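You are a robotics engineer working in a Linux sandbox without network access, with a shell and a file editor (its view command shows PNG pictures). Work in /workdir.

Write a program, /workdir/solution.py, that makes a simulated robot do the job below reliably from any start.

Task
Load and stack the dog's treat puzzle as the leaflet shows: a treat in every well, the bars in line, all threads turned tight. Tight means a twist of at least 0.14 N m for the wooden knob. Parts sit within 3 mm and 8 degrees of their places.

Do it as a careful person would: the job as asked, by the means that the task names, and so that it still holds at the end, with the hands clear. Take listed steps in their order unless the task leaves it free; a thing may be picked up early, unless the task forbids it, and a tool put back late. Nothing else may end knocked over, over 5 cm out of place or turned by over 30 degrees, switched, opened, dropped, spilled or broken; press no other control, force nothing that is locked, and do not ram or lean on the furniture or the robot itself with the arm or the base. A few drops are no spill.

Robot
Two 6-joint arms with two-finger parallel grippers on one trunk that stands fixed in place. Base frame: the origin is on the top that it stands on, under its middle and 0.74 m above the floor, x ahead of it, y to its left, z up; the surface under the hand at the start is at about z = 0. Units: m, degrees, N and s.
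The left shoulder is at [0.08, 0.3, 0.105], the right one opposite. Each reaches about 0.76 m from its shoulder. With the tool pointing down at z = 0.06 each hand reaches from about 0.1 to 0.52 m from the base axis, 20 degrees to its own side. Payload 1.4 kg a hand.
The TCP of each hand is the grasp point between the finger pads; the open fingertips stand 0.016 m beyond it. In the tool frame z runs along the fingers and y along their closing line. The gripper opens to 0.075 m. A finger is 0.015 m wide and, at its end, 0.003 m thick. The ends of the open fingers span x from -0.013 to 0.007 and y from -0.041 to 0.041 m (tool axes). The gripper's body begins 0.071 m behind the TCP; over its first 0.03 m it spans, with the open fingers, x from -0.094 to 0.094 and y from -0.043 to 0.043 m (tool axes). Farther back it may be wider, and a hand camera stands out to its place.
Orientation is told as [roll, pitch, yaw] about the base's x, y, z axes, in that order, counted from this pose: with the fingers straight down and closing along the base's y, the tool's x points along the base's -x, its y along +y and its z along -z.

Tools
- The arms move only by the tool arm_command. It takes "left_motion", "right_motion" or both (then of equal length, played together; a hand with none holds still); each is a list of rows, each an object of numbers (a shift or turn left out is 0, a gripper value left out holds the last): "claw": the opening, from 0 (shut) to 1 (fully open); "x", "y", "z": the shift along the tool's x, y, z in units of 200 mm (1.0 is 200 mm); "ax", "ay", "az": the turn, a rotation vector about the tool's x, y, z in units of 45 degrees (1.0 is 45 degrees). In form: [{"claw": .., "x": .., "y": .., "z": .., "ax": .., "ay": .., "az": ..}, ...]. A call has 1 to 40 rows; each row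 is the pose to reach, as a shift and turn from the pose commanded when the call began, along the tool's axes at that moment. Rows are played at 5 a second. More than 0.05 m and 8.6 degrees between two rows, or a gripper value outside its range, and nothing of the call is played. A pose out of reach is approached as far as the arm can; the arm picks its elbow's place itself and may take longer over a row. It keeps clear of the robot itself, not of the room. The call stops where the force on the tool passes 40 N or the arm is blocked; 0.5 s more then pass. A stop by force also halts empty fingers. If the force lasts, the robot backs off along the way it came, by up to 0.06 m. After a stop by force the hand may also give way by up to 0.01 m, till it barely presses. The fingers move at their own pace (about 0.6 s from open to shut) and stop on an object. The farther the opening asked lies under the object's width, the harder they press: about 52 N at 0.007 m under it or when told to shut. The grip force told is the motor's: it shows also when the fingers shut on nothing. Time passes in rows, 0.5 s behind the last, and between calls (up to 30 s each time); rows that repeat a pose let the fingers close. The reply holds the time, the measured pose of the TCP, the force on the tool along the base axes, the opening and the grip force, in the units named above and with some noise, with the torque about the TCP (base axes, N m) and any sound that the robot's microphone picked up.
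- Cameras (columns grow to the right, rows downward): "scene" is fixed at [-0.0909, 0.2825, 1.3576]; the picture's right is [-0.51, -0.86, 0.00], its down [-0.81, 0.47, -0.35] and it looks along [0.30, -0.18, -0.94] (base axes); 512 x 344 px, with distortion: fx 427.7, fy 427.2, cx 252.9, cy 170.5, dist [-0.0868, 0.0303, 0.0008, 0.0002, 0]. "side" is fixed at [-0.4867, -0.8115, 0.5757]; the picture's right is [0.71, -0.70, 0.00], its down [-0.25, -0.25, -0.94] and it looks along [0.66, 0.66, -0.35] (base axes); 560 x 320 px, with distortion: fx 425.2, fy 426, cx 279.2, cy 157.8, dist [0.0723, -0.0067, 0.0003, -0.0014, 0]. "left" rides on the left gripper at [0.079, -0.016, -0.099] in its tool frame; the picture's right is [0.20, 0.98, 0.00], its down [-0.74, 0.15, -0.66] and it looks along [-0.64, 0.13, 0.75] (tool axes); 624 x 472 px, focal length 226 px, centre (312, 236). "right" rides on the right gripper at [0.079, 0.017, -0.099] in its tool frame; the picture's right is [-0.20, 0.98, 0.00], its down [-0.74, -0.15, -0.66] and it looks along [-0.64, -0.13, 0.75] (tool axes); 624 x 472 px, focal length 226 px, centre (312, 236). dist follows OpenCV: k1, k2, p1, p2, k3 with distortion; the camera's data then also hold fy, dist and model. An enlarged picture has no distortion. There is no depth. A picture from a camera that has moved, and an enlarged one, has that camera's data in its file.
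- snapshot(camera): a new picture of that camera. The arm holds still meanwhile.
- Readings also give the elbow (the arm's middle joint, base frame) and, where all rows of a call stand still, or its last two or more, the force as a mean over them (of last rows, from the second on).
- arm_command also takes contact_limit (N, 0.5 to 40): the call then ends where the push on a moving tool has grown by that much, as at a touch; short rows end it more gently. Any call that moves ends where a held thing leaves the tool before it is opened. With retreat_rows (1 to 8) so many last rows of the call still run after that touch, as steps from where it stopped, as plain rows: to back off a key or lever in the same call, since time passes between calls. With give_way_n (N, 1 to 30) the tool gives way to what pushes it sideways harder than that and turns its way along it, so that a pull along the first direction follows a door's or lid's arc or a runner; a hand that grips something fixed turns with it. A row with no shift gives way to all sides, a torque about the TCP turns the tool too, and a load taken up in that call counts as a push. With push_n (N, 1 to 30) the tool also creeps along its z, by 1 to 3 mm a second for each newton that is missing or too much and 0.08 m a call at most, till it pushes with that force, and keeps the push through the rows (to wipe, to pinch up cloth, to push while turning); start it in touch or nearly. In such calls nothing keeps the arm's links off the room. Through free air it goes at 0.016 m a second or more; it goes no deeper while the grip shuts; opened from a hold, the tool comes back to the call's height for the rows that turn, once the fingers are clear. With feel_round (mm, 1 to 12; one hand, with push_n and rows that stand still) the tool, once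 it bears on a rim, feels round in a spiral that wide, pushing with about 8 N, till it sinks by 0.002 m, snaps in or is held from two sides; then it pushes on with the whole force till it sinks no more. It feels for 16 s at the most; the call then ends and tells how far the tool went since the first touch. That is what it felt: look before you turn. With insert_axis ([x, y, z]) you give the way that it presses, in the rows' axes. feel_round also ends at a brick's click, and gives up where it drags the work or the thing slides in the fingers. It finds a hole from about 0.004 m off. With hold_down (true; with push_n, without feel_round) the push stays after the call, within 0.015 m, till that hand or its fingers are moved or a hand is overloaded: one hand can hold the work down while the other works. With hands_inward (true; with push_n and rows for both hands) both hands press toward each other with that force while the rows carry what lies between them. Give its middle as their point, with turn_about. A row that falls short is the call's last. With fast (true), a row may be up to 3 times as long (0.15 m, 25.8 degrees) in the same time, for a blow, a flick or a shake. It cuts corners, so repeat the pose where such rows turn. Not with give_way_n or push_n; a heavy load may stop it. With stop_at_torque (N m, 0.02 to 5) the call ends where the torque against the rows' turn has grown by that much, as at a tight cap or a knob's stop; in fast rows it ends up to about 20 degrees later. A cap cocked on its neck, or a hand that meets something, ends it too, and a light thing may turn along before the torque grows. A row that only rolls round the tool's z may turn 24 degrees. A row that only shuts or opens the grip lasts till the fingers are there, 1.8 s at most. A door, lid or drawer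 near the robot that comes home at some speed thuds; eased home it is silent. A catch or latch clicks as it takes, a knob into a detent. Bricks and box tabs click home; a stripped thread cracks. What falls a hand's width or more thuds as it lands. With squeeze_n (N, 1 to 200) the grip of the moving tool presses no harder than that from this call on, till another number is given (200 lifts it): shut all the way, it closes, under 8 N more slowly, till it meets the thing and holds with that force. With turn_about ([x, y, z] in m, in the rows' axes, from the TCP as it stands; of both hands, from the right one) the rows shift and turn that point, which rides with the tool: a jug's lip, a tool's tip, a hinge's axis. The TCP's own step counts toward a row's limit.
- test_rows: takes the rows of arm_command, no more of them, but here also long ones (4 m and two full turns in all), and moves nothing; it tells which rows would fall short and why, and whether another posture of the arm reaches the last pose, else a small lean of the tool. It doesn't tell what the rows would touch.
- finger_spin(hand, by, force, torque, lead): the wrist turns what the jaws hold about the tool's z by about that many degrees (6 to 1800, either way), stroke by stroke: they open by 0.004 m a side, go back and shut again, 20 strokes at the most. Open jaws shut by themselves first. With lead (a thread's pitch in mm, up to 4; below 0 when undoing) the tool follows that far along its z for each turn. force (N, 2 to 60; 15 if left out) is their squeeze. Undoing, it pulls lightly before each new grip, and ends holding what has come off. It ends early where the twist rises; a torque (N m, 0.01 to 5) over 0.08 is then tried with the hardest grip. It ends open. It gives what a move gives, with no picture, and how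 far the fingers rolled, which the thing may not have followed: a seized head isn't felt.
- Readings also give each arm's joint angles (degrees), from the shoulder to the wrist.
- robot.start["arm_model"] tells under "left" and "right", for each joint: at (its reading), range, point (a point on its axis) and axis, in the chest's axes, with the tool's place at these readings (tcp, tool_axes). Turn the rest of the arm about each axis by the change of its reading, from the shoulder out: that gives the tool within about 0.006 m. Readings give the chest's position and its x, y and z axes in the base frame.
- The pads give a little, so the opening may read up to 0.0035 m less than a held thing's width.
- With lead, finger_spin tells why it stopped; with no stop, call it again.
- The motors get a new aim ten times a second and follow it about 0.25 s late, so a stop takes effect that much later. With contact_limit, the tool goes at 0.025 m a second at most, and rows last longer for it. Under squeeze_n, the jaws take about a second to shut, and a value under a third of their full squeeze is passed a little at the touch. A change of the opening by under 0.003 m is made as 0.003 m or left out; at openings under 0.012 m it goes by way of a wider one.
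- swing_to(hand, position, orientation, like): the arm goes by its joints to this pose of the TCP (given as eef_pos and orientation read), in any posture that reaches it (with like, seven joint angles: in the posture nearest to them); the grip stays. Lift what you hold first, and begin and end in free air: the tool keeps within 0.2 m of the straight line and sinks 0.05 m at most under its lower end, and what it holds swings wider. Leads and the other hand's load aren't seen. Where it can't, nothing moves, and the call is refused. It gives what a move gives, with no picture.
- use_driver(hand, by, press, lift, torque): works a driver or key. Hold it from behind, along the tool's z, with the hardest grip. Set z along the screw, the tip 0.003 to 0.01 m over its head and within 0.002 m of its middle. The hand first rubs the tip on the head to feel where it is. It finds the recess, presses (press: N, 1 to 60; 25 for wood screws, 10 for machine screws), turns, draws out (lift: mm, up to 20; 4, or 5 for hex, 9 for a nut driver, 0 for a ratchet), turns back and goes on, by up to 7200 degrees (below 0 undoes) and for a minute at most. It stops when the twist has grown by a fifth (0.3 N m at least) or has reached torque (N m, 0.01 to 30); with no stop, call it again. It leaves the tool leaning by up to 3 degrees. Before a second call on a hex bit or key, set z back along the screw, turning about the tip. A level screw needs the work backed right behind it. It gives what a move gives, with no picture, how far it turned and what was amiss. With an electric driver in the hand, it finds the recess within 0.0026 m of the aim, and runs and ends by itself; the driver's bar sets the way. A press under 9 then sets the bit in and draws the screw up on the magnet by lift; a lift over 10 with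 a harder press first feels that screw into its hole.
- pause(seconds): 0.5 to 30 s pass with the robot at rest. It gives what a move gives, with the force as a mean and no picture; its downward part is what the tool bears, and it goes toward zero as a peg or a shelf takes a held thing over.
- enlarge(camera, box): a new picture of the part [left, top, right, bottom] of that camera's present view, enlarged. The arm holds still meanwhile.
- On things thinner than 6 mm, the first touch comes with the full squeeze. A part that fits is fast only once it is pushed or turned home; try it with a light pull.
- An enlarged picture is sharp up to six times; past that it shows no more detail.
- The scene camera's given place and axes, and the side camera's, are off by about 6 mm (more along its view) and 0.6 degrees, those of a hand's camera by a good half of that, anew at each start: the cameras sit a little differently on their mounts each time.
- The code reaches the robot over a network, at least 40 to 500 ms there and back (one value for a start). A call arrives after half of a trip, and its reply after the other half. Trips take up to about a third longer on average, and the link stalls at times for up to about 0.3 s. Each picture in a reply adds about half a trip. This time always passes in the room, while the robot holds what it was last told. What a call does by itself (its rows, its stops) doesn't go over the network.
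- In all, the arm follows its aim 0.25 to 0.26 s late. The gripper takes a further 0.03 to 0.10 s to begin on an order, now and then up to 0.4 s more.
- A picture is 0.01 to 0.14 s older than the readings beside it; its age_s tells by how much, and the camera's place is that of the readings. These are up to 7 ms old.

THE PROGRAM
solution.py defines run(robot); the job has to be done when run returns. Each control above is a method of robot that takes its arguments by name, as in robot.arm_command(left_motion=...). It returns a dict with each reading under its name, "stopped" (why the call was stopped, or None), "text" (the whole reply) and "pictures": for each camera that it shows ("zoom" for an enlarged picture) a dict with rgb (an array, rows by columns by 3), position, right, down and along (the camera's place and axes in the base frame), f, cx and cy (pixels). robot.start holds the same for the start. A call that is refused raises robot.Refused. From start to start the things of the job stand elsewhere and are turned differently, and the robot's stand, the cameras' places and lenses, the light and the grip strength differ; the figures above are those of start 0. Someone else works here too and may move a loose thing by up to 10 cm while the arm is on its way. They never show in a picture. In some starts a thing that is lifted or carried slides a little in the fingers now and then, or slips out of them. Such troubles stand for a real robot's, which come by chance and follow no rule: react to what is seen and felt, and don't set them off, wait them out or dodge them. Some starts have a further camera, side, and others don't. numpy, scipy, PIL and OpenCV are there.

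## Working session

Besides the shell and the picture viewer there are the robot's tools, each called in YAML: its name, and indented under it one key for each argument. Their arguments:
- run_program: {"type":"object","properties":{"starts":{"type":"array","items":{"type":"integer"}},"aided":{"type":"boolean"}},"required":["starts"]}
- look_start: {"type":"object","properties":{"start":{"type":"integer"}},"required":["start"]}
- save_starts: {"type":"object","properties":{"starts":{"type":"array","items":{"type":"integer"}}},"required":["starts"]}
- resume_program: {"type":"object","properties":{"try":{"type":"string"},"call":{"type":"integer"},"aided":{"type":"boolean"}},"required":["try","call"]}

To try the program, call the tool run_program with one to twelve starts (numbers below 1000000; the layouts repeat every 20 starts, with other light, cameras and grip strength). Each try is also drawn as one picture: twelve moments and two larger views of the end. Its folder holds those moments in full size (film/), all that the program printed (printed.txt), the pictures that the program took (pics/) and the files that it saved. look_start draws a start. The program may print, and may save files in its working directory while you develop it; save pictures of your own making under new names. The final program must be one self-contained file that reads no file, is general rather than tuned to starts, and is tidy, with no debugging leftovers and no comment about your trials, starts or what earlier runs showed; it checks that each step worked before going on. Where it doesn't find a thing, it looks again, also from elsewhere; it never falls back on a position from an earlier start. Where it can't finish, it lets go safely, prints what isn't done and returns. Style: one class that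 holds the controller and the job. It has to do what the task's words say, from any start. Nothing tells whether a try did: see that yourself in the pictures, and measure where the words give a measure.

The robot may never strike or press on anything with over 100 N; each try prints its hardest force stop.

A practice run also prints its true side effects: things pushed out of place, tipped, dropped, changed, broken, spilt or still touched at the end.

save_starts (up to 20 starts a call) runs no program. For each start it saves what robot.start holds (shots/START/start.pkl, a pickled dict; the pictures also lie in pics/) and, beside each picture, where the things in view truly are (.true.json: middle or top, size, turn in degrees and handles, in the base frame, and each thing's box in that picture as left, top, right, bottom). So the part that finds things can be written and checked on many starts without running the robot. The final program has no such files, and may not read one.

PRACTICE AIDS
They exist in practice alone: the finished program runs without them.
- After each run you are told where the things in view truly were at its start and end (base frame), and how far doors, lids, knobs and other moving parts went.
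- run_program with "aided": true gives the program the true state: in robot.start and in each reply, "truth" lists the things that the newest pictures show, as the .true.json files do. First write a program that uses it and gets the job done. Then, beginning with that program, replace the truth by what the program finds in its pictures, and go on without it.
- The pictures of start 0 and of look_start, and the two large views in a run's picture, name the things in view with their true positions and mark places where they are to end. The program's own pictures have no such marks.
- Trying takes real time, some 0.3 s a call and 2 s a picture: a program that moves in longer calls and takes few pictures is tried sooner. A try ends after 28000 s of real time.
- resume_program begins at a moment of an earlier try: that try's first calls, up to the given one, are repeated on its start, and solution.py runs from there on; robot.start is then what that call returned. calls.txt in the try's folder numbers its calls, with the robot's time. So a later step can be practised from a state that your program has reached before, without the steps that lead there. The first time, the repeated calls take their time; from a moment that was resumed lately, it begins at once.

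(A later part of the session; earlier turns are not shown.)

```bash
cd /workdir && cat src/00_head.py src/10_core.py src/20_motion.py
```

```text
"""Loads and stacks the dog's treat puzzle.

The scene camera finds the things. Edge models of the parts, fitted to the pictures, feed one Kalman
filter that holds the poses of all things together with the errors of the arms and cameras. The arms
are driven in joint space with their friction compensated, and every step is checked by eye.
"""
from collections import Counter, namedtuple
from contextlib import suppress
from types import SimpleNamespace

import cv2
import numpy as np
from scipy.ndimage import distance_transform_edt
from scipy.optimize import linprog
from scipy.spatial.transform import Rotation

HANDS = ("left", "right")
DOWN = np.diag([-1.0, 1.0, -1.0, 1.0])
FULL_OPENING = 0.075
JOINTS = [0, 1, 3, 4, 5, 6]
FRICTION_LAG = np.radians([0.38, 0, 0.55, 0.38, 0.3, 0.3])
LAG_PER_METRE_OF_REACH = np.radians([0, 1.8, 0, 0, 0, 0])
LEAST_ELBOW_BEND = np.radians(36)
SHOULDER_PLAY = np.radians(0.14)
WOBBLE = np.radians([0.08, 0.05, 0.05, 0.1, 0.1, 0.1])
NUDGE = 1e-6

WORKSPACE = np.array([[0.08, 0.6], [-0.56, 0.6]])
WELL_OFFSET = 0.068
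WELL_DEPTH = 0.017
POST_TOP = 0.099
TRAY_FLOOR = 0.004
FINGERTIP = np.array([0.003, 0, 0.016])

# Colours as the logarithms of red over green and of green over blue; the glossy bars' are taken pale, as in glare.
COLOURS = {"beige": (0.28, 0.5), "brown": (0.49, 0.35), "green": (-0.2, 0.75), "grey": (0.06, 0.1),
           "blue": (-0.25, -0.33), "yellow": (0.2, 0.95), "red": (0.72, 0.1)}
# Each thing's kind and colour.
SORTS = {"treat tray": ("treat tray", "grey"), "parts tray": ("parts tray", "grey"), "base": ("base", "beige"),
         "blue bar": ("bar", "blue"), "yellow bar": ("bar", "yellow"), "red bar": ("cover", "red"),
         "knob": ("knob", "beige"),
         **{f"{colour} treat {i}": ("treat", colour) for colour in ("beige", "brown", "green") for i in (1, 2)}}
FURNISHINGS = ("treat tray", "parts tray", "base")
BARS = ("blue bar", "yellow bar", "red bar")
LARGE = FURNISHINGS + BARS

# The leaflet's steps: what goes on what, how far along its length and how far above its underside.
Seat = namedtuple("Seat", "part support along height")
SEATS = [Seat("beige treat", "base", WELL_OFFSET, 0.028 - WELL_DEPTH),
         Seat("beige treat", "base", -WELL_OFFSET, 0.028 - WELL_DEPTH),
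         Seat("blue bar", "base", 0, 0.028),
         Seat("brown treat", "blue bar", WELL_OFFSET, 0.022 - WELL_DEPTH),
         Seat("brown treat", "blue bar", -WELL_OFFSET, 0.022 - WELL_DEPTH),
         Seat("yellow bar", "base", 0, 0.05),
         Seat("green treat", "yellow bar", WELL_OFFSET, 0.022 - WELL_DEPTH),
         Seat("green treat", "yellow bar", -WELL_OFFSET, 0.022 - WELL_DEPTH),
         Seat("red bar", "base", 0, 0.072),
         Seat("knob", "base", 0, 0.086)]

# Ways to take each kind of part: the tool's turn, the fingertips' shift and height, the part's width there, the room
# to leave between it and the two fingers, and the tool's tilts about the closing line (best first).
Grip = namedtuple("Grip", "turn shift tip width plays tilts")
TREAT_PLAYS = ((0.0075, 0.0075), (0.004, 0.004), (0.0018, 0.007), (0.007, 0.0018))
GRIPS = {"treat": [Grip(0, 0, 0.005, 0.017, TREAT_PLAYS, (20, 15, 25, 10, 30, 35, 0, -12)),
                   Grip(90, 0, 0.0045, 0.035, TREAT_PLAYS, (20, 10, 30, 0, -12)),
                   Grip(90, 0.003, 0.0045, 0.035, TREAT_PLAYS, (20, 10, 30, 0)),
                   Grip(0, 0, 0.007, 0.0125, TREAT_PLAYS[2:], (20, 10))],
         "bar": [Grip(0, 0, 0.005, 0.056, ((0.008, 0.008),), (10, 0, 20, 30, -12))],
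         "cover": [Grip(0, 0, 0.004, 0.056, ((0.008, 0.008),), (10, 0, 20, 30, -12))],
         "knob": [Grip(0, -0.003, 0.007, 0.035, ((0.01, 0.01), (0.005, 0.005)), (0, 10, 20, 30))]}
HOVER = {"treat": 0.03, "bar": 0.035, "cover": 0.035, "knob": 0.04}
SQUEEZE = {"treat": 20, "bar": 200, "cover": 200, "knob": 30}
Hold = namedtuple("Hold", "ease key hand grasp opening")
NEAR_VIEW = (0.17, 0.19, 0.21)
FAR_VIEW = (0.26, 0.24, 0.22)

ALLOWED_SHIFT = 0.003
ALLOWED_TURN = 8
THREAD_LENGTH = 0.008
HALF_STROKE = np.radians(100)
LEAST_TWIST = 0.2
FINAL_TWIST = 0.28


def frame(position=(0, 0, 0), rotvec=(0, 0, 0)):
    """Homogeneous transforms; leading dimensions are kept."""
    position, rotvec = np.broadcast_arrays(np.asarray(position, float), np.asarray(rotvec, float))
    pose = np.tile(np.eye(4), position.shape[:-1] + (1, 1))
    pose[..., :3, :3] = Rotation.from_rotvec(rotvec.reshape(-1, 3).copy()).as_matrix().reshape(rotvec.shape + (3,))
    pose[..., :3, 3] = position
    return pose


def turn(axis, angle):
    return frame(rotvec=np.multiply.outer(angle, np.eye(3)["xyz".index(axis)]))


def up(height):
    return frame(np.multiply.outer(height, [0, 0, 1]))


def disc(x, y, radius, bottom, top):
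    return (x, y, radius, radius, radius, bottom, top)


def shape(solids, holes=(), spacing=0.005, fillet=0.0, folds=2):
    """Upright prisms (x, y, half length, half width, corner radius, bottom, top) grown by a fillet, less holes."""
    small, (bottom, top) = solids[0][2] < 0.02, solids[0][5:]
    return SimpleNamespace(solids=solids, holes=holes, spacing=spacing, fillet=fillet, small=small,
                           height=top + fillet, rim=(bottom + top) / 2 if small else top,
                           symmetries=turn("z", np.arange(folds) * 2 * np.pi / folds))


def wells(top):
    return [disc(side * WELL_OFFSET, 0, 0.022, top - WELL_DEPTH, top) for side in (1, -1)]


def tray(half_length, half_width):
    return shape([(0, 0, half_length, half_width, 0.012, 0.002, 0.0135)],
                 [(0, 0, half_length - 0.0025, half_width - 0.0025, 0.006, TRAY_FLOOR, 0.014)], 0.006, 0.0005)


SHAPES = {
    "base": shape([(0, 0, 0.12, 0.055, 0.025, 0.003, 0.028), disc(0, 0, 0.006, 0.028, 0.085),
                   disc(0, 0, 0.004, 0.087, POST_TOP)], wells(0.028)),
    "bar": shape([(0, 0, 0.1, 0.028, 0.0205, 0, 0.022)], wells(0.022) + [disc(0, 0, 0.0066, -0.01, 0.022)]),
    "cover": shape([(0, 0, 0.1, 0.028, 0.0205, 0, 0.014)], [disc(0, 0, 0.0066, -0.01, 0.014)]),
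    "treat": shape([(0, 0, 0.0125, 0.0031, 0.001, 0.0025, 0.0105)]
                   + [disc(x, y, 0.0029, 0.0025, 0.0105) for x in (-0.0119, 0.0119) for y in (-0.0041, 0.0041)],
                   spacing=0.0008, fillet=0.0025),
    "knob": shape([disc(0, 0, 0.0145, 0.018, 0.0285), disc(0, 0, 0.009, 0.0022, 0.016)],
                  spacing=0.0015, fillet=0.003, folds=12),
    "treat tray": tray(0.1195, 0.0995),
    "parts tray": tray(0.1345, 0.1245),
}

# Straight stretches of one finger's outline, in the tool frame with y counted from its pad.
FINGER_EDGES = 1e-3 * np.array([[[6.8, 3.55, 11], [6.8, 6.77, -7]],
                                [[7.05, 9.57, -17], [7.15, 17.46, -36]],
                                [[-16.5, 0.17, 2], [-37.9, 1.56, -22]],
                                [[6.1, 0.5, 16], [6.1, 1.1, 16]]])
# Cuts through one finger: z, least x, greatest x, thickness.
FINGER_CUTS = 1e-3 * np.array([[16, -0.5, 6.3, 2.7], [2, -16.5, 6.8, 5.2], [-13, -30, 7, 8], [-27, -43, 7, 13.7],
                               [-42, -68, 7, 20], [-48, -94, 7, 22], [-60, -94, 7, 22]])


def inverse(pose):
    return np.linalg.inv(pose)


def rotvec_of(pose):
    return Rotation.from_matrix(pose[..., :3, :3].reshape(-1, 3, 3)).as_rotvec().reshape(pose.shape[:-2] + (3,))


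def heading(pose):
    return np.arctan2(pose[..., 1, 0], pose[..., 0, 0])


def lean(pose):
    return np.arccos(np.clip(pose[..., 2, 2], -1, 1))


def wrap(angle, period=2 * np.pi):
    return (angle + period / 2) % period - period / 2


def apply(pose, points):
    return points @ np.swapaxes(pose[..., :3, :3], -1, -2) + pose[..., None, :3, 3]


def unit(vectors):
    return vectors / (np.linalg.norm(vectors, axis=-1, keepdims=True) + 1e-12)


def prism_distance(prism, points):
    x, y, half_length, half_width, radius, bottom, top = prism
    along = np.abs(points[..., 0] - x) - half_length + radius
    across = np.abs(points[..., 1] - y) - half_width + radius
    side = np.hypot(np.maximum(along, 0), np.maximum(across, 0)) + np.minimum(np.maximum(along, across), 0) - radius
    end = np.maximum(bottom - points[..., 2], points[..., 2] - top)
    return np.hypot(np.maximum(side, 0), np.maximum(end, 0)) + np.minimum(np.maximum(side, end), 0)


def shape_distance(form, points):
    """Signed distance of points, given in the shape's own frame."""
    distance = np.min([prism_distance(solid, points) for solid in form.solids], axis=0) - form.fillet
    for hole in form.holes:
        distance = np.maximum(distance, -prism_distance(hole[:6] + (1.0,), points))
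    return distance


def outline(prism, spacing):
    """Points around a prism at height 0 and their outward normals."""
    x, y, half_length, half_width, radius = prism[:5]
    core = np.array([half_length - radius, half_width - radius, 0])
    count = max(4, round(np.pi / 2 * radius / spacing))
    points, normals = [], []
    for quarter in range(4):
        angles = (quarter + np.append(np.arange(count) + 0.5, [count, count + 0.5]) / count) * np.pi / 2
        ways = np.stack([np.cos(angles), np.sin(angles), 0 * angles], axis=1)
        corner, following = core * np.sign(ways[0]), core * np.sign(ways[-1])
        steps = round(np.linalg.norm(following - corner) / spacing)
        points += [corner] * count + [corner + (following - corner) * (i + 0.5) / steps for i in range(steps)]
        normals += list(ways[:count]) + [ways[count]] * steps
    return np.array(points) + radius * np.array(normals) + [x, y, 0], np.array(normals)


def footprint(form):
    """Points around a shape's underside, a little way in from its edge."""
    rings = [outline(solid, 2 * form.spacing) for solid in form.solids[:None if form.small else 1]]
    return np.vstack([points - (0.001 if form.small else 0.007) * normals for points, normals in rings])


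def sight_gap(form, points, eye):
    """How closely the eye's lines of sight through points pass a shape."""
    return shape_distance(form, points[:, None] + np.linspace(-0.03, 0.03, 31)[:, None] * unit(eye)).min(axis=1)


def edge_points(form, eye):
    """The edges that an eye may see, as rows of point, tangent and outward direction."""
    rows, z = [], np.array([0, 0, 1.0])
    for solid in form.solids:
        points, normals = outline(solid, form.spacing)
        bottom, top = solid[5:]
        facing = np.sum((eye - points) * normals, axis=1, keepdims=True)
        outward = unit(normals * abs(eye[2] - top) - z * facing)
        rows.append(np.stack([points + z * np.where(facing > 0, bottom, top), np.cross(z, normals), outward], axis=1))
        if not form.fillet:
            rows.append(np.stack([points + z * top, np.cross(z, normals), normals], axis=1)[facing[:, 0] > 0])
        offset = eye - [solid[0], solid[1], eye[2]]
        if solid[2] == solid[4] and np.linalg.norm(offset) > 2 * solid[4]:
            for side in (1, -1):
                normal = turn("z", side * np.arccos(solid[4] / np.linalg.norm(offset)))[:3, :3] @ unit(offset)
                for height in np.arange(bottom + form.spacing, top - form.spacing / 2, 1.5 * form.spacing):
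                    rows.append([[[solid[0], solid[1], height] + solid[4] * normal, z, normal]])
    for hole in [] if form.fillet else form.holes:
        points, normals = outline(hole, 0.6 * form.spacing)
        rows.append(np.stack([points + z * hole[6], np.cross(z, normals), z + 0 * normals], axis=1))
    rows = np.concatenate(rows)
    rows[:, 0] += form.fillet * rows[:, 2]
    return rows


class Trouble(Exception):
    """A step didn't work out."""


class TreatPuzzleJob:
    """The controller and the job."""

    def __init__(self, robot):
        self.robot = robot
        self.reply = robot.start
        self.random = np.random.default_rng(0)
        self.arms, self.mounts = {}, {"scene": self.stated_camera("scene")}
        for hand in HANDS:
            self.set_up_arm(hand)
        self.seated, self.tight = {}, False
        self.attempts = Counter()
        self.forget_all()

    # ---- Kinematics ----

    def set_up_arm(self, hand):
        """Reduces the arm's model to a planar linkage, with points written as radius + i * height."""
        start = self.robot.start
        model = start["arm_model"][hand]
        joints = np.radians(model["at"])[JOINTS]
        points = np.array(model["point"])[JOINTS] + start["chest position"]
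        axes = np.array(model["axis"])[JOINTS]
        tool = frame(np.add(model["tcp"], start["chest position"]), rotvec_of(np.transpose(model["tool_axes"])))
        wrist = points[4] + axes[4] * np.dot(points[5] - points[4], axes[4])
        linkage = np.vstack([points[1:4], wrist]) - points[0]
        linkage = linkage @ np.cross(axes[1], [0, 0, 1]) + 1j * linkage[:, 2]
        self.arms[hand] = SimpleNamespace(
            foot=points[0], shoulder=linkage[0], links=np.diff(linkage) * np.exp(1j * np.cumsum(joints[1:4])),
            signs=np.sign([axes[0, 2], axes[4, 0], axes[5, 2]]), tip=tool[:3, :3].T @ (tool[:3, 3] - wrist),
            limits=np.radians(model["range"])[JOINTS].T, joints=joints, command=tool, load=np.zeros(6), source=None)
        self.mounts[hand] = inverse(tool) @ self.stated_camera(hand)

    def forward(self, hand, joints):
        """The tool's pose as the robot reads it at these joint angles."""
        arm = self.arms[hand]
        pitches = np.cumsum(joints[..., 1:4], axis=-1)
        wrist = arm.shoulder + np.sum(arm.links * np.exp(-1j * pitches), axis=-1)
        return (frame(arm.foot) @ turn("z", arm.signs[0] * joints[..., 0])
                @ frame(np.stack([wrist.real, 0 * wrist.real, wrist.imag], axis=-1))
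                @ turn("y", pitches[..., 2] - np.pi) @ turn("x", arm.signs[1] * (joints[..., 4] - np.pi / 2))
                @ turn("z", arm.signs[2] * joints[..., 5]) @ DOWN @ frame(arm.tip))

    def backward(self, hand, pose):
        """The joint angles at which the robot reads this pose, whether within their limits or not."""
        arm = self.arms[hand]
        wrist = frame(-arm.foot) @ pose @ frame(-arm.tip) @ DOWN
        swing = np.arctan2(wrist[..., 1, 3], wrist[..., 0, 3])
        wrist = turn("z", -swing) @ wrist
        pitch = np.arctan2(wrist[..., 0, 2], wrist[..., 2, 2]) + np.pi
        tilt = -np.arcsin(np.clip(wrist[..., 1, 2], -1, 1))
        roll = np.arctan2(wrist[..., 1, 0], wrist[..., 1, 1])
        span = wrist[..., 0, 3] + 1j * wrist[..., 2, 3] - arm.shoulder - arm.links[2] * np.exp(-1j * pitch)
        upper, fore = np.abs(arm.links[:2])
        rise = np.arccos(np.clip((upper ** 2 + np.abs(span) ** 2 - fore ** 2) / (2 * upper * np.abs(span)), -1, 1))
        elbow = upper * np.exp(1j * (np.angle(span) + rise))
        second = np.angle(arm.links[0] / elbow)
        third = wrap(np.angle(arm.links[1] / (span - elbow)) - second)
        return np.stack([arm.signs[0] * swing, second, third, pitch - second - third,
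                         arm.signs[1] * tilt + np.pi / 2, arm.signs[2] * roll], axis=-1)
< truncated lines 308-313 >
...rors[..., 12]) * (reach / 0.3 - 1)
        offsets = errors[..., :6] + state[..., self.slots[hand + " wobble"]] + np.multiply.outer(sag, np.eye(6)[1])
        # A wrong zero of the wrist's pitch turns the hand about its fingertips rather than about the joint.
        shift = errors[..., 6:9] + np.multiply.outer(errors[..., 3], [0.24, 0, -0.045])
        return offsets, frame(arm.foot + shift, errors[..., 9:12]) @ frame(-arm.foot)

    def tool_at(self, hand, joints, state=None):
        """Where the tool truly is at these joint angles."""
        offsets, displacement = self.arm_errors(hand, joints, self.state if state is None else state)
        return displacement @ self.forward(hand, joints + offsets)

    def joints_for(self, hand, pose):
        """The joint angles that truly put the tool at this pose."""
        joints = self.backward(hand, inverse(self.arm_errors(hand, np.zeros(6), self.state)[1]) @ pose)
        return joints - self.arm_errors(hand, joints, self.state)[0]

    def stretch(self, hand, pose):
        return np.linalg.norm(pose[..., :2, 3] - self.arms[hand].foot[:2], axis=-1)

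    def joint_room(self, hand, joints):
        """How far the joints are from a limit, in degrees; 4 mm from the robot's own body count as a degree."""
        arm = self.arms[hand]
        spheres = apply(self.forward(hand, joints), np.array([[0.091, self.mounts[hand][1, 3], -0.088],
                                                              [-0.038, 0, -0.05]]))
        from_foot = np.linalg.norm(spheres - np.clip(spheres, [*arm.foot[:2], 0], [*arm.foot[:2], 0.09]), axis=-1)
        from_trunk = np.linalg.norm(spheres[..., :2], axis=-1)
        body = np.minimum(from_foot - [0.077, 0.14], from_trunk - [0.05, 0.09]).min(axis=-1)
        limits = np.minimum(joints - arm.limits[0], arm.limits[1] - joints).min(axis=-1)
        return np.minimum(np.degrees(np.minimum(limits, joints[..., 2] - LEAST_ELBOW_BEND)), body / 0.004)

    # ---- What is believed about the things ----

    def forget_all(self):
        self.state, self.covariance, self.slots = np.zeros(0), np.zeros((0, 0)), {}
        self.things, self.missing = {}, set(SORTS)
        self.leaflet_foot, self.calibrated = np.inf, False
        self.reset_belief("scene mount", np.r_[0.005, 0.005, 0.009, np.radians([0.5, 0.5, 0.5])])
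        for hand in HANDS:
            # Errors: joint zeros, the foot's shift and tilt, the shoulder's sag, the camera's place on the hand.
            self.reset_belief(hand, np.r_[np.radians([0.5, 0.3, 0.3, 3.5, 1.5, 2]), 0.005, 0.004, 0.005,
                                          np.radians([0.3, 0.5, 0.01, 0.15])])
            self.reset_belief(hand + " mount", np.r_[0.0025, 0.0025, 0.004, np.radians([0.25, 0.25, 0.25])])
            self.reset_belief(hand + " wobble", WOBBLE)

    def reset_belief(self, name, spread):
        if name not in self.slots:
            self.slots[name] = np.arange(len(spread)) + len(self.state)
            self.state = np.pad(self.state, (0, len(spread)))
            self.covariance = np.pad(self.covariance, (0, len(spread)))
        self.fade_belief(name, 0, spread)

    def fade_belief(self, name, kept, spread):
        slot = self.slots[name]
        self.state[slot] *= kept
        self.covariance[slot, :] *= kept
        self.covariance[:, slot] *= kept
        self.covariance[slot, slot] += (1 - kept ** 2) * np.square(spread)

    def believe(self, name, pose, millimetres, degrees, parent=None):
        """Enters a thing at a pose in the base frame; from now on it rides with its parent, a hand or a thing."""
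        self.things[name] = SimpleNamespace(parent=parent, anchor=inverse(self.pose(parent)) @ pose)
        self.reset_belief(name, np.r_[1e-3 * np.array(millimetres), np.radians(degrees)])

    def doubt(self, name, millimetres, degrees):
        """Allows for a thing having moved."""
        slot = self.slots[name]
        self.covariance[slot, slot] += np.square(np.r_[1e-3 * np.array(millimetres), np.radians(degrees)])

    @staticmethod
    def nudged(state):
        """A state with each of its entries nudged in turn, and last as it is: for taking slopes."""
        return state + NUDGE * np.eye(len(state) + 1, len(state))

    def observe(self, slopes, misses, noise):
        """A filter update from a few measured numbers."""
        spread = slopes @ self.covariance
        gain = np.linalg.solve(spread @ slopes.T + noise ** 2 * np.eye(len(slopes)), spread).T
        self.state, self.covariance = self.state + gain @ misses, self.covariance - gain @ spread

    def pose(self, name, state=None):
        """The true pose of a hand's tool, or of the middle of a thing's underside."""
        state = self.state if state is None else state
        if name is None:
            return np.eye(4)
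        if name in HANDS:
            return self.tool_at(name, self.arms[name].joints, state)
        thing, error = self.things[name], state[..., self.slots[name]]
        return self.pose(thing.parent, state) @ thing.anchor @ frame(error[..., :3], error[..., 3:])

    @staticmethod
    def form(name):
        return SHAPES[SORTS[name][0]]

    def corners(self, name):
        """Points around the bottom and top of a thing, in its own frame."""
        form = self.form(name)
        rings = [(outline(solid, 0.01), height) for solid in form.solids
                 for height in (solid[5] - form.fillet, solid[6] + form.fillet)]
        return np.vstack([points + form.fillet * normals + [0, 0, height] for (points, normals), height in rings])

    def held_by(self, hand):
        return next((name for name, thing in self.things.items() if thing.parent == hand), None)

    def opening(self, hand):
        return self.reply[hand + "_opening"]

    def present(self, ignored=()):
        return [name for name in self.things if name not in self.missing and name not in ignored]

    def distance_to(self, names, points):
        """The signed distance of points from the nearest of the things, up to 4 cm."""
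        distance = np.full(points.shape[:-1], 0.04)
        for name in names:
            form, pose = self.form(name), self.pose(name)
            near = np.sum((points - pose[:3, 3]) ** 2, axis=-1) < (np.hypot(*form.solids[0][2:4]) + 0.06) ** 2
            distance[near] = np.minimum(distance[near], shape_distance(form, apply(inverse(pose), points[near])))
        return distance

    # ---- Moving ----

    def take_reading(self, reply, swung=None, way=0):
        """Updates the joint angles, refined by the finer position reading and less the shoulder's play."""
        self.reply = reply
        for hand, arm in self.arms.items():
            joints = np.radians(reply[hand + "_joint angles"])[JOINTS]
            places = self.forward(hand, joints + 1e-5 * np.eye(7, 6))[:, :3, 3]
            slope = (places[:6] - places[6]) / 1e-5
            miss = np.array(reply[hand + "_eef_pos"]) - places[6]
            joints += slope @ np.linalg.solve(slope.T @ slope + 0.04 * np.eye(3), miss)
            joints[0] += np.clip(-way if hand == swung else arm.joints[0] - joints[0], -SHOULDER_PLAY, SHOULDER_PLAY)
            self.fade_belief(hand + " wobble", np.exp(-np.linalg.norm(joints - arm.joints) / 0.5), WOBBLE)
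            arm.joints = joints

    def follow(self, hand, path, opening=None, touching=False, **options):
        """Plays a row per set of joint angles, each joint led by the lag that its friction causes."""
        arm = self.arms[hand]
        for first in range(0, len(path), 39):
            part = path[first:first + 39]
            lag = FRICTION_LAG + LAG_PER_METRE_OF_REACH * self.stretch(hand, self.forward(hand, part[-1]))
            commands, previous, ways = [], arm.joints, np.zeros(6)
            for joints in part:
                moving = np.abs(joints - previous) > np.radians(0.1)
                ways = np.where(moving, np.sign(joints - previous), ways)
                previous = np.where(moving, joints, previous)
                commands.append(joints + ways * lag + arm.load)
            commands = np.clip(commands + commands[-1:], arm.limits[0] + 0.01, arm.limits[1] - 0.01)
            poses = self.forward(hand, commands)
            steps = inverse(arm.command) @ poses
            rows = [dict(zip(("x", "y", "z", "ax", "ay", "az"), row))
                    for row in np.c_[steps[:, :3, 3] / 0.2, rotvec_of(steps) / np.radians(45)].tolist()]
            if opening is not None:
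                rows[0]["claw"] = min(opening / FULL_OPENING, 1.0)
            swung = hand if np.ptp(np.append(part[:, 0], arm.joints[0])) > 3 * SHOULDER_PLAY else None
            self.take_reading(self.robot.arm_command(**{hand + "_motion": rows}, **options), swung, ways[0])
            if self.reply["stopped"] or any("out of reach" in key for key in self.reply):
                self.lose_command(hand)
                return False
            arm.command = poses[-1]
            if not touching:
                misses = commands[-1] - arm.joints - ways * lag - arm.load
                arm.load += 0.35 * np.abs(ways) * np.clip(misses, -0.025, 0.025)
        return True

    def lose_command(self, hand):
        """After a call that ended on its own, the robot aims at about where it stands."""
        arm = self.arms[hand]
        arm.command, arm.load = self.forward(hand, arm.joints), np.zeros(6)

    def eased(self, hand, waypoints, speed):
        """Joint angles per row along waypoints, starting and ending gently."""
        poses = self.forward(hand, waypoints)
        steps = inverse(poses[:-1]) @ poses[1:]
        rows = np.maximum(np.linalg.norm(steps[:, :3, 3], axis=1) * 5 / speed,
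                          np.linalg.norm(rotvec_of(steps), axis=1) / np.radians(6))
        marks = np.append(0, np.cumsum(rows + 1e-9))
        count = int(marks[-1]) + (3 if marks[-1] > 0.5 else 1)
        pace = np.minimum(1, np.minimum(np.arange(count) + 1, np.arange(count)[::-1] + 0.5) / 2)
        wanted = np.cumsum(pace) / pace.sum() * marks[-1]
        return np.stack([np.interp(wanted, marks, column) for column in waypoints.T], axis=1)

    def straight(self, hand, pose, speed=0.06, **options):
        """Moves the tool along a straight line."""
        here = self.pose(hand)
        step = inverse(here) @ pose
        shares = np.linspace(0, 1, 9)[:, None]
        waypoints = self.joints_for(hand, here @ frame(shares * step[:3, 3], shares * rotvec_of(step)))
        return self.follow(hand, self.eased(hand, waypoints, speed), **options)

    def settle(self, hand, pose, tolerance=0.001):
        """Corrects the tool's pose in free air. The large joints move in jerks, so the wrist does the last bit."""
        arm = self.arms[hand]
        for _ in range(5):
            places = self.tool_at(hand, arm.joints + 1e-5 * np.eye(7, 6))[:, :3, 3]
            miss, step = pose[:3, 3] - places[6], self.joints_for(hand, pose) - arm.joints
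            if abs(miss[2]) > 1.5 * tolerance or np.abs(step).max() > np.radians(1.5):
                step[np.abs(step) < min(np.radians(0.2), 0.7 * np.abs(step[1:3]).max())] = 0
            elif np.linalg.norm(miss[:2]) > tolerance:
                step = np.r_[0, 0, 0, np.linalg.solve((places[3:5] - places[6])[:, :2].T / 1e-5, miss[:2]), 0]
            else:
                break
            if np.linalg.norm(miss) > 0.012 or not self.follow(hand, arm.joints[None] + step):
                break

    def set_grip(self, hand, opening, **options):
        row = {"claw": float(np.clip(opening / FULL_OPENING, 0, 1))}
        self.take_reading(self.robot.arm_command(**{hand + "_motion": [row] * 4}, **options))

    @staticmethod
    def hand_points(opening):
        """Points on the surface of the fingers, the gripper's body and the camera, in the tool frame."""
        cuts = np.array([np.interp(np.linspace(0, 6, 16), np.arange(7), column) for column in FINGER_CUTS.T]).T
        fingers = [(x, side * (opening / 2 + y), z) for z, back, front, thickness in cuts for side in (1, -1)
                   for x in np.linspace(back, front, 2 + int((front - back) / 0.012)) for y in (0, thickness)]
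        body = [(x, y, -0.06) for x in np.linspace(-0.094, 0.007, 9) for y in np.linspace(-0.045, 0.045, 9)]
        camera = [(0.087 + x, y, -0.109 + z) for x, z in ((0.02, 0), (0.01, 0.01), (0, 0.02), (-0.01, 0.01), (-0.02, 0),
                                                          (-0.04, -0.008), (-0.06, -0.008))
                  for y in np.linspace(-0.032, 0.032, 5)]
        return np.array(fingers + body + camera)

    def clearance(self, poses, points, ignored=()):
        """For each tool pose, how far points that ride with the tool stay from everything else."""
        points = apply(poses, points)
        x, y, z = np.moveaxis(points, -1, 0)
        leaflet = 0.9 * (self.leaflet_foot - x) + 0.4 * z
        trunk = np.hypot(x, y) - 0.05
        things = self.distance_to(self.present(ignored), points)
        return np.min([z, leaflet, trunk, things], axis=(0, -1))

    def travel(self, hand, goal, opening=None):
        """Goes to joint angles by the lowest way that keeps the hand and its load clear."""
        arm, held = self.arms[hand], self.held_by(hand)
        points = self.hand_points(max(self.opening(hand), opening or 0))
        if held:
            load = np.vstack([self.corners(held), self.corners(held) * [1, 0.3, 1]])
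            points = np.vstack([points, apply(inverse(self.pose(hand)) @ self.pose(held), load)])
        ends = self.tool_at(hand, np.array([arm.joints, goal]))
        at_ends = self.clearance(ends, points, [held])
        routes = []
        for height in np.arange(0.14 if "base" in self.missing else 0.05, 0.2, 0.015):
            raised = self.joints_for(hand, up(np.maximum(height - ends[:, 2, 3], 0)) @ ends)
            raised = np.clip(raised, arm.limits[0] + 0.03, arm.limits[1] - 0.03)
            waypoints = np.vstack([np.linspace(a, b, 6) for a, b in zip([arm.joints, *raised], [*raised, goal])])
            poses = self.tool_at(hand, self.eased(hand, waypoints, 0.05))
            from_ends = np.linalg.norm(poses[:, None, :2, 3] - ends[:, :2, 3], axis=-1)
            wanted = np.minimum(0.016, (at_ends - 0.002 + 0.2 * from_ends).min(axis=1))
            routes.append(((self.clearance(poses, points, [held]) - wanted).min(), waypoints))
            if routes[-1][0] > 0:
                break
        waypoints = max(routes, key=lambda route: route[0])[1]
        if not self.follow(hand, self.eased(hand, waypoints, 0.12 if held else 0.17), opening):
            raise Trouble(f"the {hand} arm was stopped on its way ({self.reply['stopped']})")

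    def park(self, hand):
        """Folds the arm to its own side, out of the scene camera's view of the things."""
        arm = self.arms[hand]
        goal = np.radians([95 * arm.signs[0] * np.sign(arm.foot[1]), -5, 100, 82, 90, 0])
        if np.abs(goal - arm.joints).max() > 0.1:
            self.travel(hand, goal)
```

```bash
cd /workdir && sed -n 55,70p src/10_core.py; cat src/30_vision.py src/40_survey.py
```

```text
        rise = np.arccos(np.clip((upper ** 2 + np.abs(span) ** 2 - fore ** 2) / (2 * upper * np.abs(span)), -1, 1))
        elbow = upper * np.exp(1j * (np.angle(span) + rise))
        second = np.angle(arm.links[0] / elbow)
        third = wrap(np.angle(arm.links[1] / (span - elbow)) - second)
        return np.stack([arm.signs[0] * swing, second, third, pitch - second - third,
                         arm.signs[1] * tilt + np.pi / 2, arm.signs[2] * roll], axis=-1)

    def arm_errors(self, hand, joints, state):
        """The estimated joint errors and the displacement of the whole arm."""
        arm, errors = self.arms[hand], state[..., self.slots[hand]]
        reach = np.sum(arm.links * np.exp(-1j * np.cumsum(joints[..., 1:4], axis=-1)), axis=-1).real
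        sag = (np.radians(0.25) + errors[..., 12]) * (reach / 0.3 - 1)
        offsets = errors[..., :6] + state[..., self.slots[hand + " wobble"]] + np.multiply.outer(sag, np.eye(6)[1])
        # A wrong zero of the wrist's pitch turns the hand about its fingertips rather than about the joint.
        shift = errors[..., 6:9] + np.multiply.outer(errors[..., 3], [0.24, 0, -0.045])
        return offsets, frame(arm.foot + shift, errors[..., 9:12]) @ frame(-arm.foot)
    # ---- Measuring in pictures ----

    def stated_camera(self, camera):
        picture = self.robot.start["pictures"][camera]
        return frame(picture["position"], rotvec_of(np.transpose([picture[k] for k in ("right", "down", "along")])))

    def camera_pose(self, camera, state=None):
        state = self.state if state is None else state
        error = state[..., self.slots[camera + " mount"]]
        carrier = self.pose(camera if camera in HANDS else None, state)
        return carrier @ self.mounts[camera] @ frame(error[..., :3], error[..., 3:])

    def view(self, camera, points, margin):
        """A new picture, enlarged so that it shows the points and a margin around them."""
        whole = self.robot.start["pictures"][camera]
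        local = apply(inverse(self.camera_pose(camera)), np.array(points, float))
        local[:, 2] = np.maximum(local[:, 2], 0.03)
        local = np.vstack([local + [margin, margin, 0], local - [margin, margin, 0]])
        lens = np.array([[whole["f"], 0, whole["cx"]], [0, whole["f"], whole["cy"]], [0, 0, 1.0]])
        spots = cv2.projectPoints(local, np.zeros(3), np.zeros(3), lens, np.array(whole.get("dist", [0] * 5), float))[0]
        size = np.array(whole["rgb"].shape[1::-1])
        spots = np.clip(spots[:, 0], 0, size)
        half = size / 2 * max((np.ptp(spots, axis=0) / size).max(), 1 / 3 if camera in HANDS else 1 / 6)
        middle = np.clip((spots.min(axis=0) + spots.max(axis=0)) / 2, half, size - half)
        box = np.rint(np.r_[middle - half, middle + half]).astype(int).tolist()
        picture = self.robot.enlarge(camera=camera, box=box)["pictures"]["zoom"]
        rgb = cv2.GaussianBlur(np.asarray(picture["rgb"], np.float32), (0, 0), 0.8)
        return SimpleNamespace(camera=camera, rgb=rgb, logs=np.log(rgb + 5), size=np.array(rgb.shape[1::-1]),
                               focal=picture["f"], centre=np.array([picture["cx"], picture["cy"]]) - 0.5)

    @staticmethod
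    def pixels(view, points):
        """Projects points given in the camera's frame."""
        return view.centre + view.focal * points[..., :2] / np.maximum(points[..., 2:], 1e-3)

    @staticmethod
    def sample(image, pixels):
        return cv2.remap(image, pixels.astype(np.float32), None, cv2.INTER_CUBIC, borderMode=cv2.BORDER_REPLICATE)

    def open_to_view(self, view, points):
        """Which points lie inside the picture and not behind the camera's own hand."""
        free = np.zeros(view.size[::-1], np.uint8)
        free[4:-4, 4:-4] = 1
        into_camera = inverse(self.camera_pose(view.camera))
        if view.camera in HANDS:
            half = self.opening(view.camera) / 2
            lumps = [[(x, side * (half + y), z) for z, back, front, thickness in FINGER_CUTS[i:i + 2]
                      for x in (back, front) for y in (0, thickness)] for i in range(6) for side in (1, -1)]
            lumps.append([(x, y, z) for x in (-0.094, 0.007) for y in (-0.05, 0.05) for z in (-0.055, -0.12)])
            for lump in lumps:
                corners = self.pixels(view, apply(into_camera @ self.pose(view.camera), np.array(lump)))
                cv2.fillConvexPoly(free, cv2.convexHull(np.rint(corners).astype(np.int32)), 0)
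            free = cv2.erode(free, np.ones((5, 5), np.uint8))
        column, row = np.clip(np.rint(self.pixels(view, apply(into_camera, points))), 0, view.size - 1).astype(int).T
        return free[row, column] > 0

    def visible_edges(self, view, name):
        """Points and tangents, in their own frame, of the edges of a thing or of a hand's fingers."""
        if name in HANDS:
            rows = [[a + share * (b - a) + [0, self.opening(name) / 2, 0], unit(b - a)]
                    for a, b in FINGER_EDGES for share in np.linspace(0, 1, 2 + int(np.linalg.norm(b - a) / 0.002))]
            return np.vstack([rows, np.multiply(rows, [1, -1, 1])])
        pose, eye = self.pose(name), self.camera_pose(view.camera)[:3, 3]
        edges = edge_points(self.form(name), apply(inverse(pose), eye)[0])
        edges = edges[self.open_to_view(view, apply(pose, edges[:, 0]))]
        probes = apply(pose, edges[:, 0] + 0.0003 * edges[:, 2])[:, None]
        reach = np.append(np.arange(0, 0.01, 0.001), np.arange(0.01, 0.28, 0.003))[:, None]
        seen = self.distance_to({name, *self.present()}, probes + reach * unit(eye - probes)).min(axis=1) > 0
        if self.form(name).fillet:
            seen &= self.distance_to([name], probes - reach[:20] * unit(eye - probes)).min(axis=1) > 0
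        return edges[seen, :2]

    def project_edges(self, view, name, edges, state):
        """Pixels and normals of the edge points, and how the pixels change with the state."""
        states = self.nudged(state)
        relative = inverse(self.camera_pose(view.camera, states)) @ self.pose(name, states)
        places = self.pixels(view, apply(relative, edges[:, 0]))
        ahead = self.pixels(view, apply(relative[-1], edges[:, 0] + 1e-4 * edges[:, 1]))
        normals = unit(ahead - places[-1])[:, ::-1] * [1, -1]
        return places[-1], normals, np.moveaxis(places[:-1] - places[-1], 0, -1) / NUDGE

    @staticmethod
    def edge_maps(rgb):
        """How clearly each pixel lies on an edge, for eight directions of the edge's normal."""
        logs = np.log(np.maximum(rgb, 0) + 15)
        across, down = (cv2.Sobel(logs, cv2.CV_32F, *order) / 8 for order in ((1, 0), (0, 1)))
        slopes = np.array([np.linalg.norm(np.cos(a) * across + np.sin(a) * down, axis=2)
                           for a in np.arange(8) * np.pi / 8], np.float32)
        return np.maximum(slopes - np.roll(slopes, 4, axis=0), 0) / (slopes + 0.04)

    def rough_fit(self, view, name, edges):
        """The state, among those that the belief allows, that best lays the model over the picture's edges."""
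        places, normals, slopes = self.project_edges(view, name, edges, self.state)
        values, vectors = np.linalg.eigh(self.covariance)
        root = vectors * np.sqrt(np.maximum(values, 0))
        _, sizes, modes = np.linalg.svd(slopes.reshape(-1, len(root)) @ root, full_matrices=False)
        sizes = sizes / np.sqrt(len(places))
        if sizes[0] < 1:
            return self.state
        modes, sizes = root @ modes[sizes > 0.4].T, sizes[sizes > 0.4]
        chosen = self.random.permutation(len(places))[:160]
        places, shifts = places[chosen], slopes[chosen] @ modes
        bins = np.rint(np.arctan2(normals[chosen, 1], normals[chosen, 0]) * 8 / np.pi).astype(int) % 8
        maps = self.edge_maps(view.rgb)
        draws = 1.2 * self.random.standard_normal((6000, len(sizes)))
        for blur in (4, 3, 2, 1.5, 1, 0.7):
            blurred = np.array([cv2.GaussianBlur(layer, (0, 0), blur) for layer in maps])
            spots = np.clip(np.rint(places[..., None] + shifts @ draws.T), 0, view.size[:, None] - 1).astype(int)
            scores = blurred[bins[:, None], spots[:, 1], spots[:, 0]].mean(axis=0)
            best = draws[np.argsort(-scores * np.exp(-0.004 * np.sum(draws ** 2, axis=1)))[:40]]
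            scatter = self.random.standard_normal((2400, len(sizes))) * np.minimum(0.5, 0.6 * blur / sizes)
            draws = np.vstack([best, np.repeat(best, 60, axis=0) + scatter])
        return self.state + modes @ best[0]

    def nearest_edges(self, view, places, normals, reach):
        """How far along each normal the picture's edge lies, and whether there is one."""
        steps = np.arange(-reach - 1, reach + 1.01, 0.25)
        lines = places[:, None] + steps[:, None] * normals[:, None]
        sideways = normals[:, None, ::-1] * [1, -1]
        colours = sum(self.sample(view.rgb, lines + side * sideways) for side in (-1, 0, 1)) / 3
        slopes = np.linalg.norm(colours[:, 4:] - colours[:, :-4], axis=2) / (colours.mean(axis=(1, 2))[:, None] + 15)
        middle, steps = slopes[:, 1:-1], steps[3:-3]
        peaks = (middle >= slopes[:, :-2]) & (middle >= slopes[:, 2:]) & (middle > 0.03)
        best = np.argmax(peaks * middle * np.exp(-0.5 * (steps / reach) ** 2), axis=1)
        return steps[best], peaks.any(axis=1)

    def fit(self, view, name):
        """One filter update: the share of the thing's edges that was found, the new state and its covariance."""
        before = self.state
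        edges = self.visible_edges(view, name)
        if len(edges) > 20:
            self.state = self.rough_fit(view, name, edges)
            edges = self.visible_edges(view, name)
        state, self.state = self.state, before
        if len(edges) <= 20:
            return 0, before, self.covariance
        scale = view.focal / (inverse(self.camera_pose(view.camera)) @ self.pose(name))[2, 3]
        noise = np.hypot(0.4, 0.00018 * scale)
        # A tray's flared wall has no sharp edge.
        trust = min(1, (3 if "tray" in name else 30) / len(edges)) / noise ** 2
        for reach in noise * np.array([8, 6, 4, 4, 4]):
            places, normals, slopes = self.project_edges(view, name, edges, state)
            gaps, found = self.nearest_edges(view, places, normals, reach)
            slopes = np.einsum("pi,pis->ps", normals, slopes)
            wanted, misses = gaps + slopes @ (state - before), gaps / 2
            for _ in range(3):
                weights = found * trust / (1 + (3 * misses / reach) ** 2) ** 2
                information = slopes.T @ (weights[:, None] * slopes)
                covariance = np.linalg.solve(np.eye(len(state)) + self.covariance @ information, self.covariance)
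                state = before + covariance @ slopes.T @ (weights * wanted)
                misses = wanted - slopes @ (state - before)
        gaps, found = self.nearest_edges(view, *self.project_edges(view, name, edges, state)[:2], 8 * noise)
        found &= np.abs(gaps) < (6 if "tray" in name else 2.3) * noise
        # A bar's long sides still match when it has slid along itself, so the edges across it count half.
        ways = edges[:, 1, :2] ** 2 + 0.01
        return np.mean(found @ ways / ways.sum(axis=0)), state, (covariance + covariance.T) / 2

    def measure(self, view, name):
        """Updates the belief from a picture if the thing is recognised in it."""
        share, state, covariance = self.fit(view, name)
        recognised = share > (0.7 if name in BARS else 0.52)
        if recognised:
            self.state, self.covariance = state, covariance
        return recognised

    def view_of(self, camera, names, margin=0.012):
        return self.view(camera, np.vstack([apply(self.pose(name), self.corners(name)) for name in names]), margin)

    def look(self, camera, names, margin=0.012, also=()):
        """Takes a picture of the things and measures them; returns those that were recognised."""
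        view = self.view_of(camera, names, margin)
        return [name for name in [*names, *also] if self.measure(view, name)]

    # ---- Finding things ----

    def plan_view(self, view, height, cell):
        """Redraws a picture as a map of one level: the cells' places, their colours and which of them it shows."""
        xs, ys = (np.arange(*span, cell) for span in WORKSPACE)
        grid = np.stack(np.broadcast_arrays(xs, ys[:, None], height), axis=-1)
        seen = self.open_to_view(view, grid.reshape(-1, 3)).reshape(grid.shape[:2])
        part = np.ix_(seen.any(axis=1), seen.any(axis=0))
        pixels = self.pixels(view, apply(inverse(self.camera_pose(view.camera)), grid[part]))
        return grid[part], self.sample(view.logs, pixels), seen[part]

    @staticmethod
    def template(form, pose, eye, cell, half):
        """A kernel that rewards edges along a shape's outline and counts edges on its top against it."""
        edges = edge_points(form, eye @ pose[:3, :3])
        edges = edges[np.abs(edges[:, 0, 2] - form.rim) < 0.001 + 3 * form.fillet]
        kernel = np.zeros((2 * half + 1, 2 * half + 1, 3), np.float32)
        if form.small:
            edges = edges[sight_gap(form, edges[:, 0], eye @ pose[:3, :3]) > -0.0002]
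            steps = np.arange(-half, half + 1) * cell
            cells = np.stack(np.broadcast_arrays(steps, steps[:, None], form.rim), axis=-1)
            top = shape_distance(form, (cells + (form.height - form.rim) * eye / eye[2]) @ pose[:3, :3]) < 1e-5
            kernel[top, 2] = -0.3 / top.sum()
        points, tangents, _ = np.moveaxis(edges @ pose[:3, :3].T, 1, 0)
        points -= np.outer(points[:, 2] - form.rim, eye / eye[2])
        columns, rows = np.rint(points[:, :2].T / cell).astype(int) + half
        ways = -(tangents[:, 0] + 1j * tangents[:, 1]) ** 2 / len(points)
        np.add.at(kernel[..., :2], (rows, columns), np.c_[ways.real, ways.imag])
        return kernel

    def appearance(self, view, form, pose):
        """The colour of a shape's top at a pose, and how evenly it differs from what surrounds it."""
        relative = inverse(self.camera_pose(view.camera)) @ pose
        eye = inverse(relative)[:3, 3]
        edges = edge_points(form, eye)
        around = edges[:, 0] + (0.002 if form.small else 0.005) * edges[:, 2]
        rings = (1, 0.75, 0.5) if form is SHAPES["treat tray"] else (1,)
        top = np.vstack([share * footprint(form) for share in rings]) + [0, 0, form.height]
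        top, around = (self.sample(view.logs, self.pixels(view, apply(relative, points))[None])[0]
                       for points in (top, around[sight_gap(form, around, eye) > 0.001]))
        usual = np.median(top, axis=0)
        colour = min(COLOURS, key=lambda colour: np.linalg.norm(np.diff(usual) + COLOURS[colour]))
        likeness = [np.exp(-np.sum((logs - usual) ** 2, axis=1) / spread ** 2).mean()
                    for logs, spread in ((top, 0.3), (around, 0.2))]
        return colour, likeness[0] - likeness[1]

    def sightings(self, view, kind):
        """The places where a picture seems to show a kind of thing."""
        form = SHAPES[kind]
        cell, step = (0.0008, 10) if form.small else (0.002, 2)
        grid, logs, seen = self.plan_view(view, form.rim, cell)
        slopes = (cv2.Sobel(logs, cv2.CV_32F, 1, 0) + 1j * cv2.Sobel(logs, cv2.CV_32F, 0, 1)) / 8
        ways, energy = np.sum(slopes ** 2, axis=2), np.sum(np.abs(slopes) ** 2, axis=2)
        field = np.dstack([ways.real, ways.imag, energy]) * (seen / (energy + 0.045 ** 2))[..., None]
        half = int(np.hypot(*form.solids[0][2:4]) / cell) + 24
        field = np.pad(field.astype(np.float32), ((half, half), (half, half), (0, 0)))
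        eye = self.camera_pose(view.camera)[:3, 3] - grid[seen].mean(axis=0)
        turns = turn("z", np.radians(np.arange(0, 360 / len(form.symmetries), step)))
        scores = [cv2.matchTemplate(field, self.template(form, pose, eye, cell, half), cv2.TM_CCORR) for pose in turns]
        scores, best_turns = np.max(scores, axis=0) * seen, np.argmax(scores, axis=0)
        found = []
        for _ in range(10):
            best = np.unravel_index(scores.argmax(), scores.shape)
            pose = frame(grid[best] * [1, 1, 0]) @ turns[best_turns[best]]
            colour, contrast = self.appearance(view, form, pose)
            found.append(SimpleNamespace(view=view, sort=(kind, colour), score=scores[best] + 0.4 * contrast,
                                         pose=inverse(self.camera_pose(view.camera)) @ pose @ up(form.rim)))
            scores[np.linalg.norm(grid - grid[best], axis=-1) < 0.02] = -1
        return sorted(found, key=lambda sighting: -sighting.score)

    def ground(self, points, ignored):
        """The height of the highest large thing, or of the table, under points."""
        heights = np.arange(0.001, SEATS[-1].height + 1e-4, 0.001)
        names = [name for name in self.present([ignored]) if name in LARGE]
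        probes = points[..., None, :] * [1, 1, 0] + np.outer(heights - 0.001, [0, 0, 1])
        return np.max((self.distance_to(names, probes) < -1e-4) * heights, axis=-1)

    def resting(self, name, pose):
        """Sets a level pose down on what lies under it, or beside an edge that it barely overlaps."""
        points = footprint(self.form(name))
        shifts = frame([(x, y, 0) for x in (0, -0.003, 0.003) for y in (0, -0.003, 0.003)])
        ground = min(self.ground(apply(shifts @ pose, points), name), key=np.sum)
        along, across, height = linprog([0, 0, 1], -points - [0, 0, 1], -ground, bounds=(-1, 1)).x
        return frame([*pose[:2, 3], height], [0, 0, heading(pose)]) @ frame(rotvec=np.arctan([across, -along, 0]))

    def enter(self, name, sighting):
        """Believes a thing to be where it was sighted, unless that is ruled out."""
        form, view = self.form(name), sighting.view
        seen = self.camera_pose(view.camera) @ sighting.pose
        ray = self.camera_pose(view.camera)[:3, 3] - seen[:3, 3]
        level = frame((seen[:3, 3] + ray * (form.rim - seen[2, 3]) / ray[2]) * [1, 1, 0], [0, 0, heading(seen)])
        if name in self.things:
            level = min(level @ form.symmetries, key=lambda pose: abs(heading(inverse(self.pose(name)) @ pose)))
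        pose = level
        for _ in range(0 if name in FURNISHINGS else 3):
            pose = self.resting(name, frame(ray * pose[2, 3] / ray[2]) @ level)
        taken = [self.pose(other) for other in self.present(FURNISHINGS) if self.form(other).small == form.small]
        if name == "knob" and "base" in self.things:
            taken += [self.seat_pose(seat) for seat in SEATS[:2]]
        if (any(np.linalg.norm((other - pose)[:3, 3]) < 0.015 for other in taken)
                or name in FURNISHINGS and self.ground(pose[None, :3, 3], name) > 0):
            return False
        tilt = 0.1 + min(np.degrees(lean(pose)), 8)
        self.believe(name, pose, [100, 100, 0.2 + tilt / 2], [tilt, tilt, 8 if form.small else 2])
        # The place is known only relative to the camera, whose own error it shares.
        slopes = self.project_edges(view, name, np.array([[[0, 0, form.rim], [1, 0, 0]]]), self.state)[2][0]
        self.observe(slopes, np.zeros(2), 0.002 * view.focal / np.linalg.norm(ray))
        return True

    def search(self, view, names):
        """Enters the missing things that a picture shows clearly; returns the doubtful sightings."""
        doubtful = []
        found = {kind: self.sightings(view, kind) for kind in {SORTS[name][0] for name in self.missing & set(names)}}
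        for name in names:
            for sighting in found.get(SORTS[name][0], []):
                if name not in self.missing or sighting.sort != SORTS[name] or sighting.score < 0.4:
                    continue
                if sighting.score < (0.65 if self.form(name).small else 0.85):
                    doubtful.append((name, sighting))
                elif self.enter(name, sighting):
                    self.missing.remove(name)
                    self.measure(self.view_of(view.camera, [name]) if name in LARGE else view, name)
        return doubtful

    def check_sightings(self, doubtful):
        """Takes a close look at the likeliest of the doubtful sightings."""
        looks = 0
        for name, sighting in sorted(doubtful, key=lambda entry: -entry[1].score):
            if looks < 5 and name in self.missing and self.enter(name, sighting):
                looks += 1
                if self.look_from_above(self.nearer_hand(self.pose(name)), [name], 0.025):
                    self.missing.remove(name)

    def patches(self):
        """The middles of the patches of the table, nearest first to where the missing things should be."""
        rest = [np.array([x, y, 0]) for x in (0.22, 0.42) for y in (-0.4, -0.2, 0, 0.2, 0.4)]
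        while rest and self.missing:
            known = [name for name in sorted(self.missing) + ["treat tray"] if name in self.things]
            if known:
                rest.sort(key=lambda middle: np.linalg.norm(middle - self.pose(known[0])[:3, 3]))
            yield rest.pop(0)

    def find_leaflet(self, view):
        """The leaflet's foot is where a wide stretch of pale paper begins."""
        grid, logs, seen = self.plan_view(view, 0, 0.004)
        behind = grid[..., 0] > max((self.pose(name)[0, 3] for name in self.things), default=np.inf)
        paper = seen & behind & (np.linalg.norm(np.diff(logs) + COLOURS["grey"], axis=2) < 0.2)
        wide = np.sum(paper & (self.distance_to(self.things, grid) > 0.01), axis=0) * 0.004 > 0.2
        self.leaflet_foot = grid[0, wide, 0].min(initial=np.inf)

    def survey(self):
        """Checks that the large things stand where they did, and finds whatever is missing."""
        for hand in HANDS:
            self.park(hand)
        for name in LARGE:
            if name not in self.missing and not self.things[name].parent:
                self.doubt(name, [2, 2, 0], [0, 0, 1])
                if not self.look("scene", [name]):
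                    contents = [other for other in self.present(self.seated.values())
                                if self.distance_to([name], self.pose(other)[None, :3, 3]) < 0.003]
                    self.missing.update([name], contents)
        overview = self.view("scene", [(x, y, 0) for x in WORKSPACE[0] for y in WORKSPACE[1] * 0.88], 0)
        doubtful = self.search(overview, LARGE)
        self.find_leaflet(overview)
        for middle in self.patches():
            corners = [middle + (x, y, 0) for x in (-0.1, 0.1) for y in (-0.1, 0.1)]
            doubtful += self.search(self.view("scene", corners, 0.02), SORTS)
        if not self.calibrated and "base" not in self.missing:
            self.calibrate()
            self.find_leaflet(overview)
        self.check_sightings(doubtful)
        for middle in self.patches():
            hand = self.nearer_hand(frame(middle))
            self.hover(hand, middle, FAR_VIEW)
            self.check_sightings(self.search(self.view(hand, [middle], 0.13), SORTS))
```

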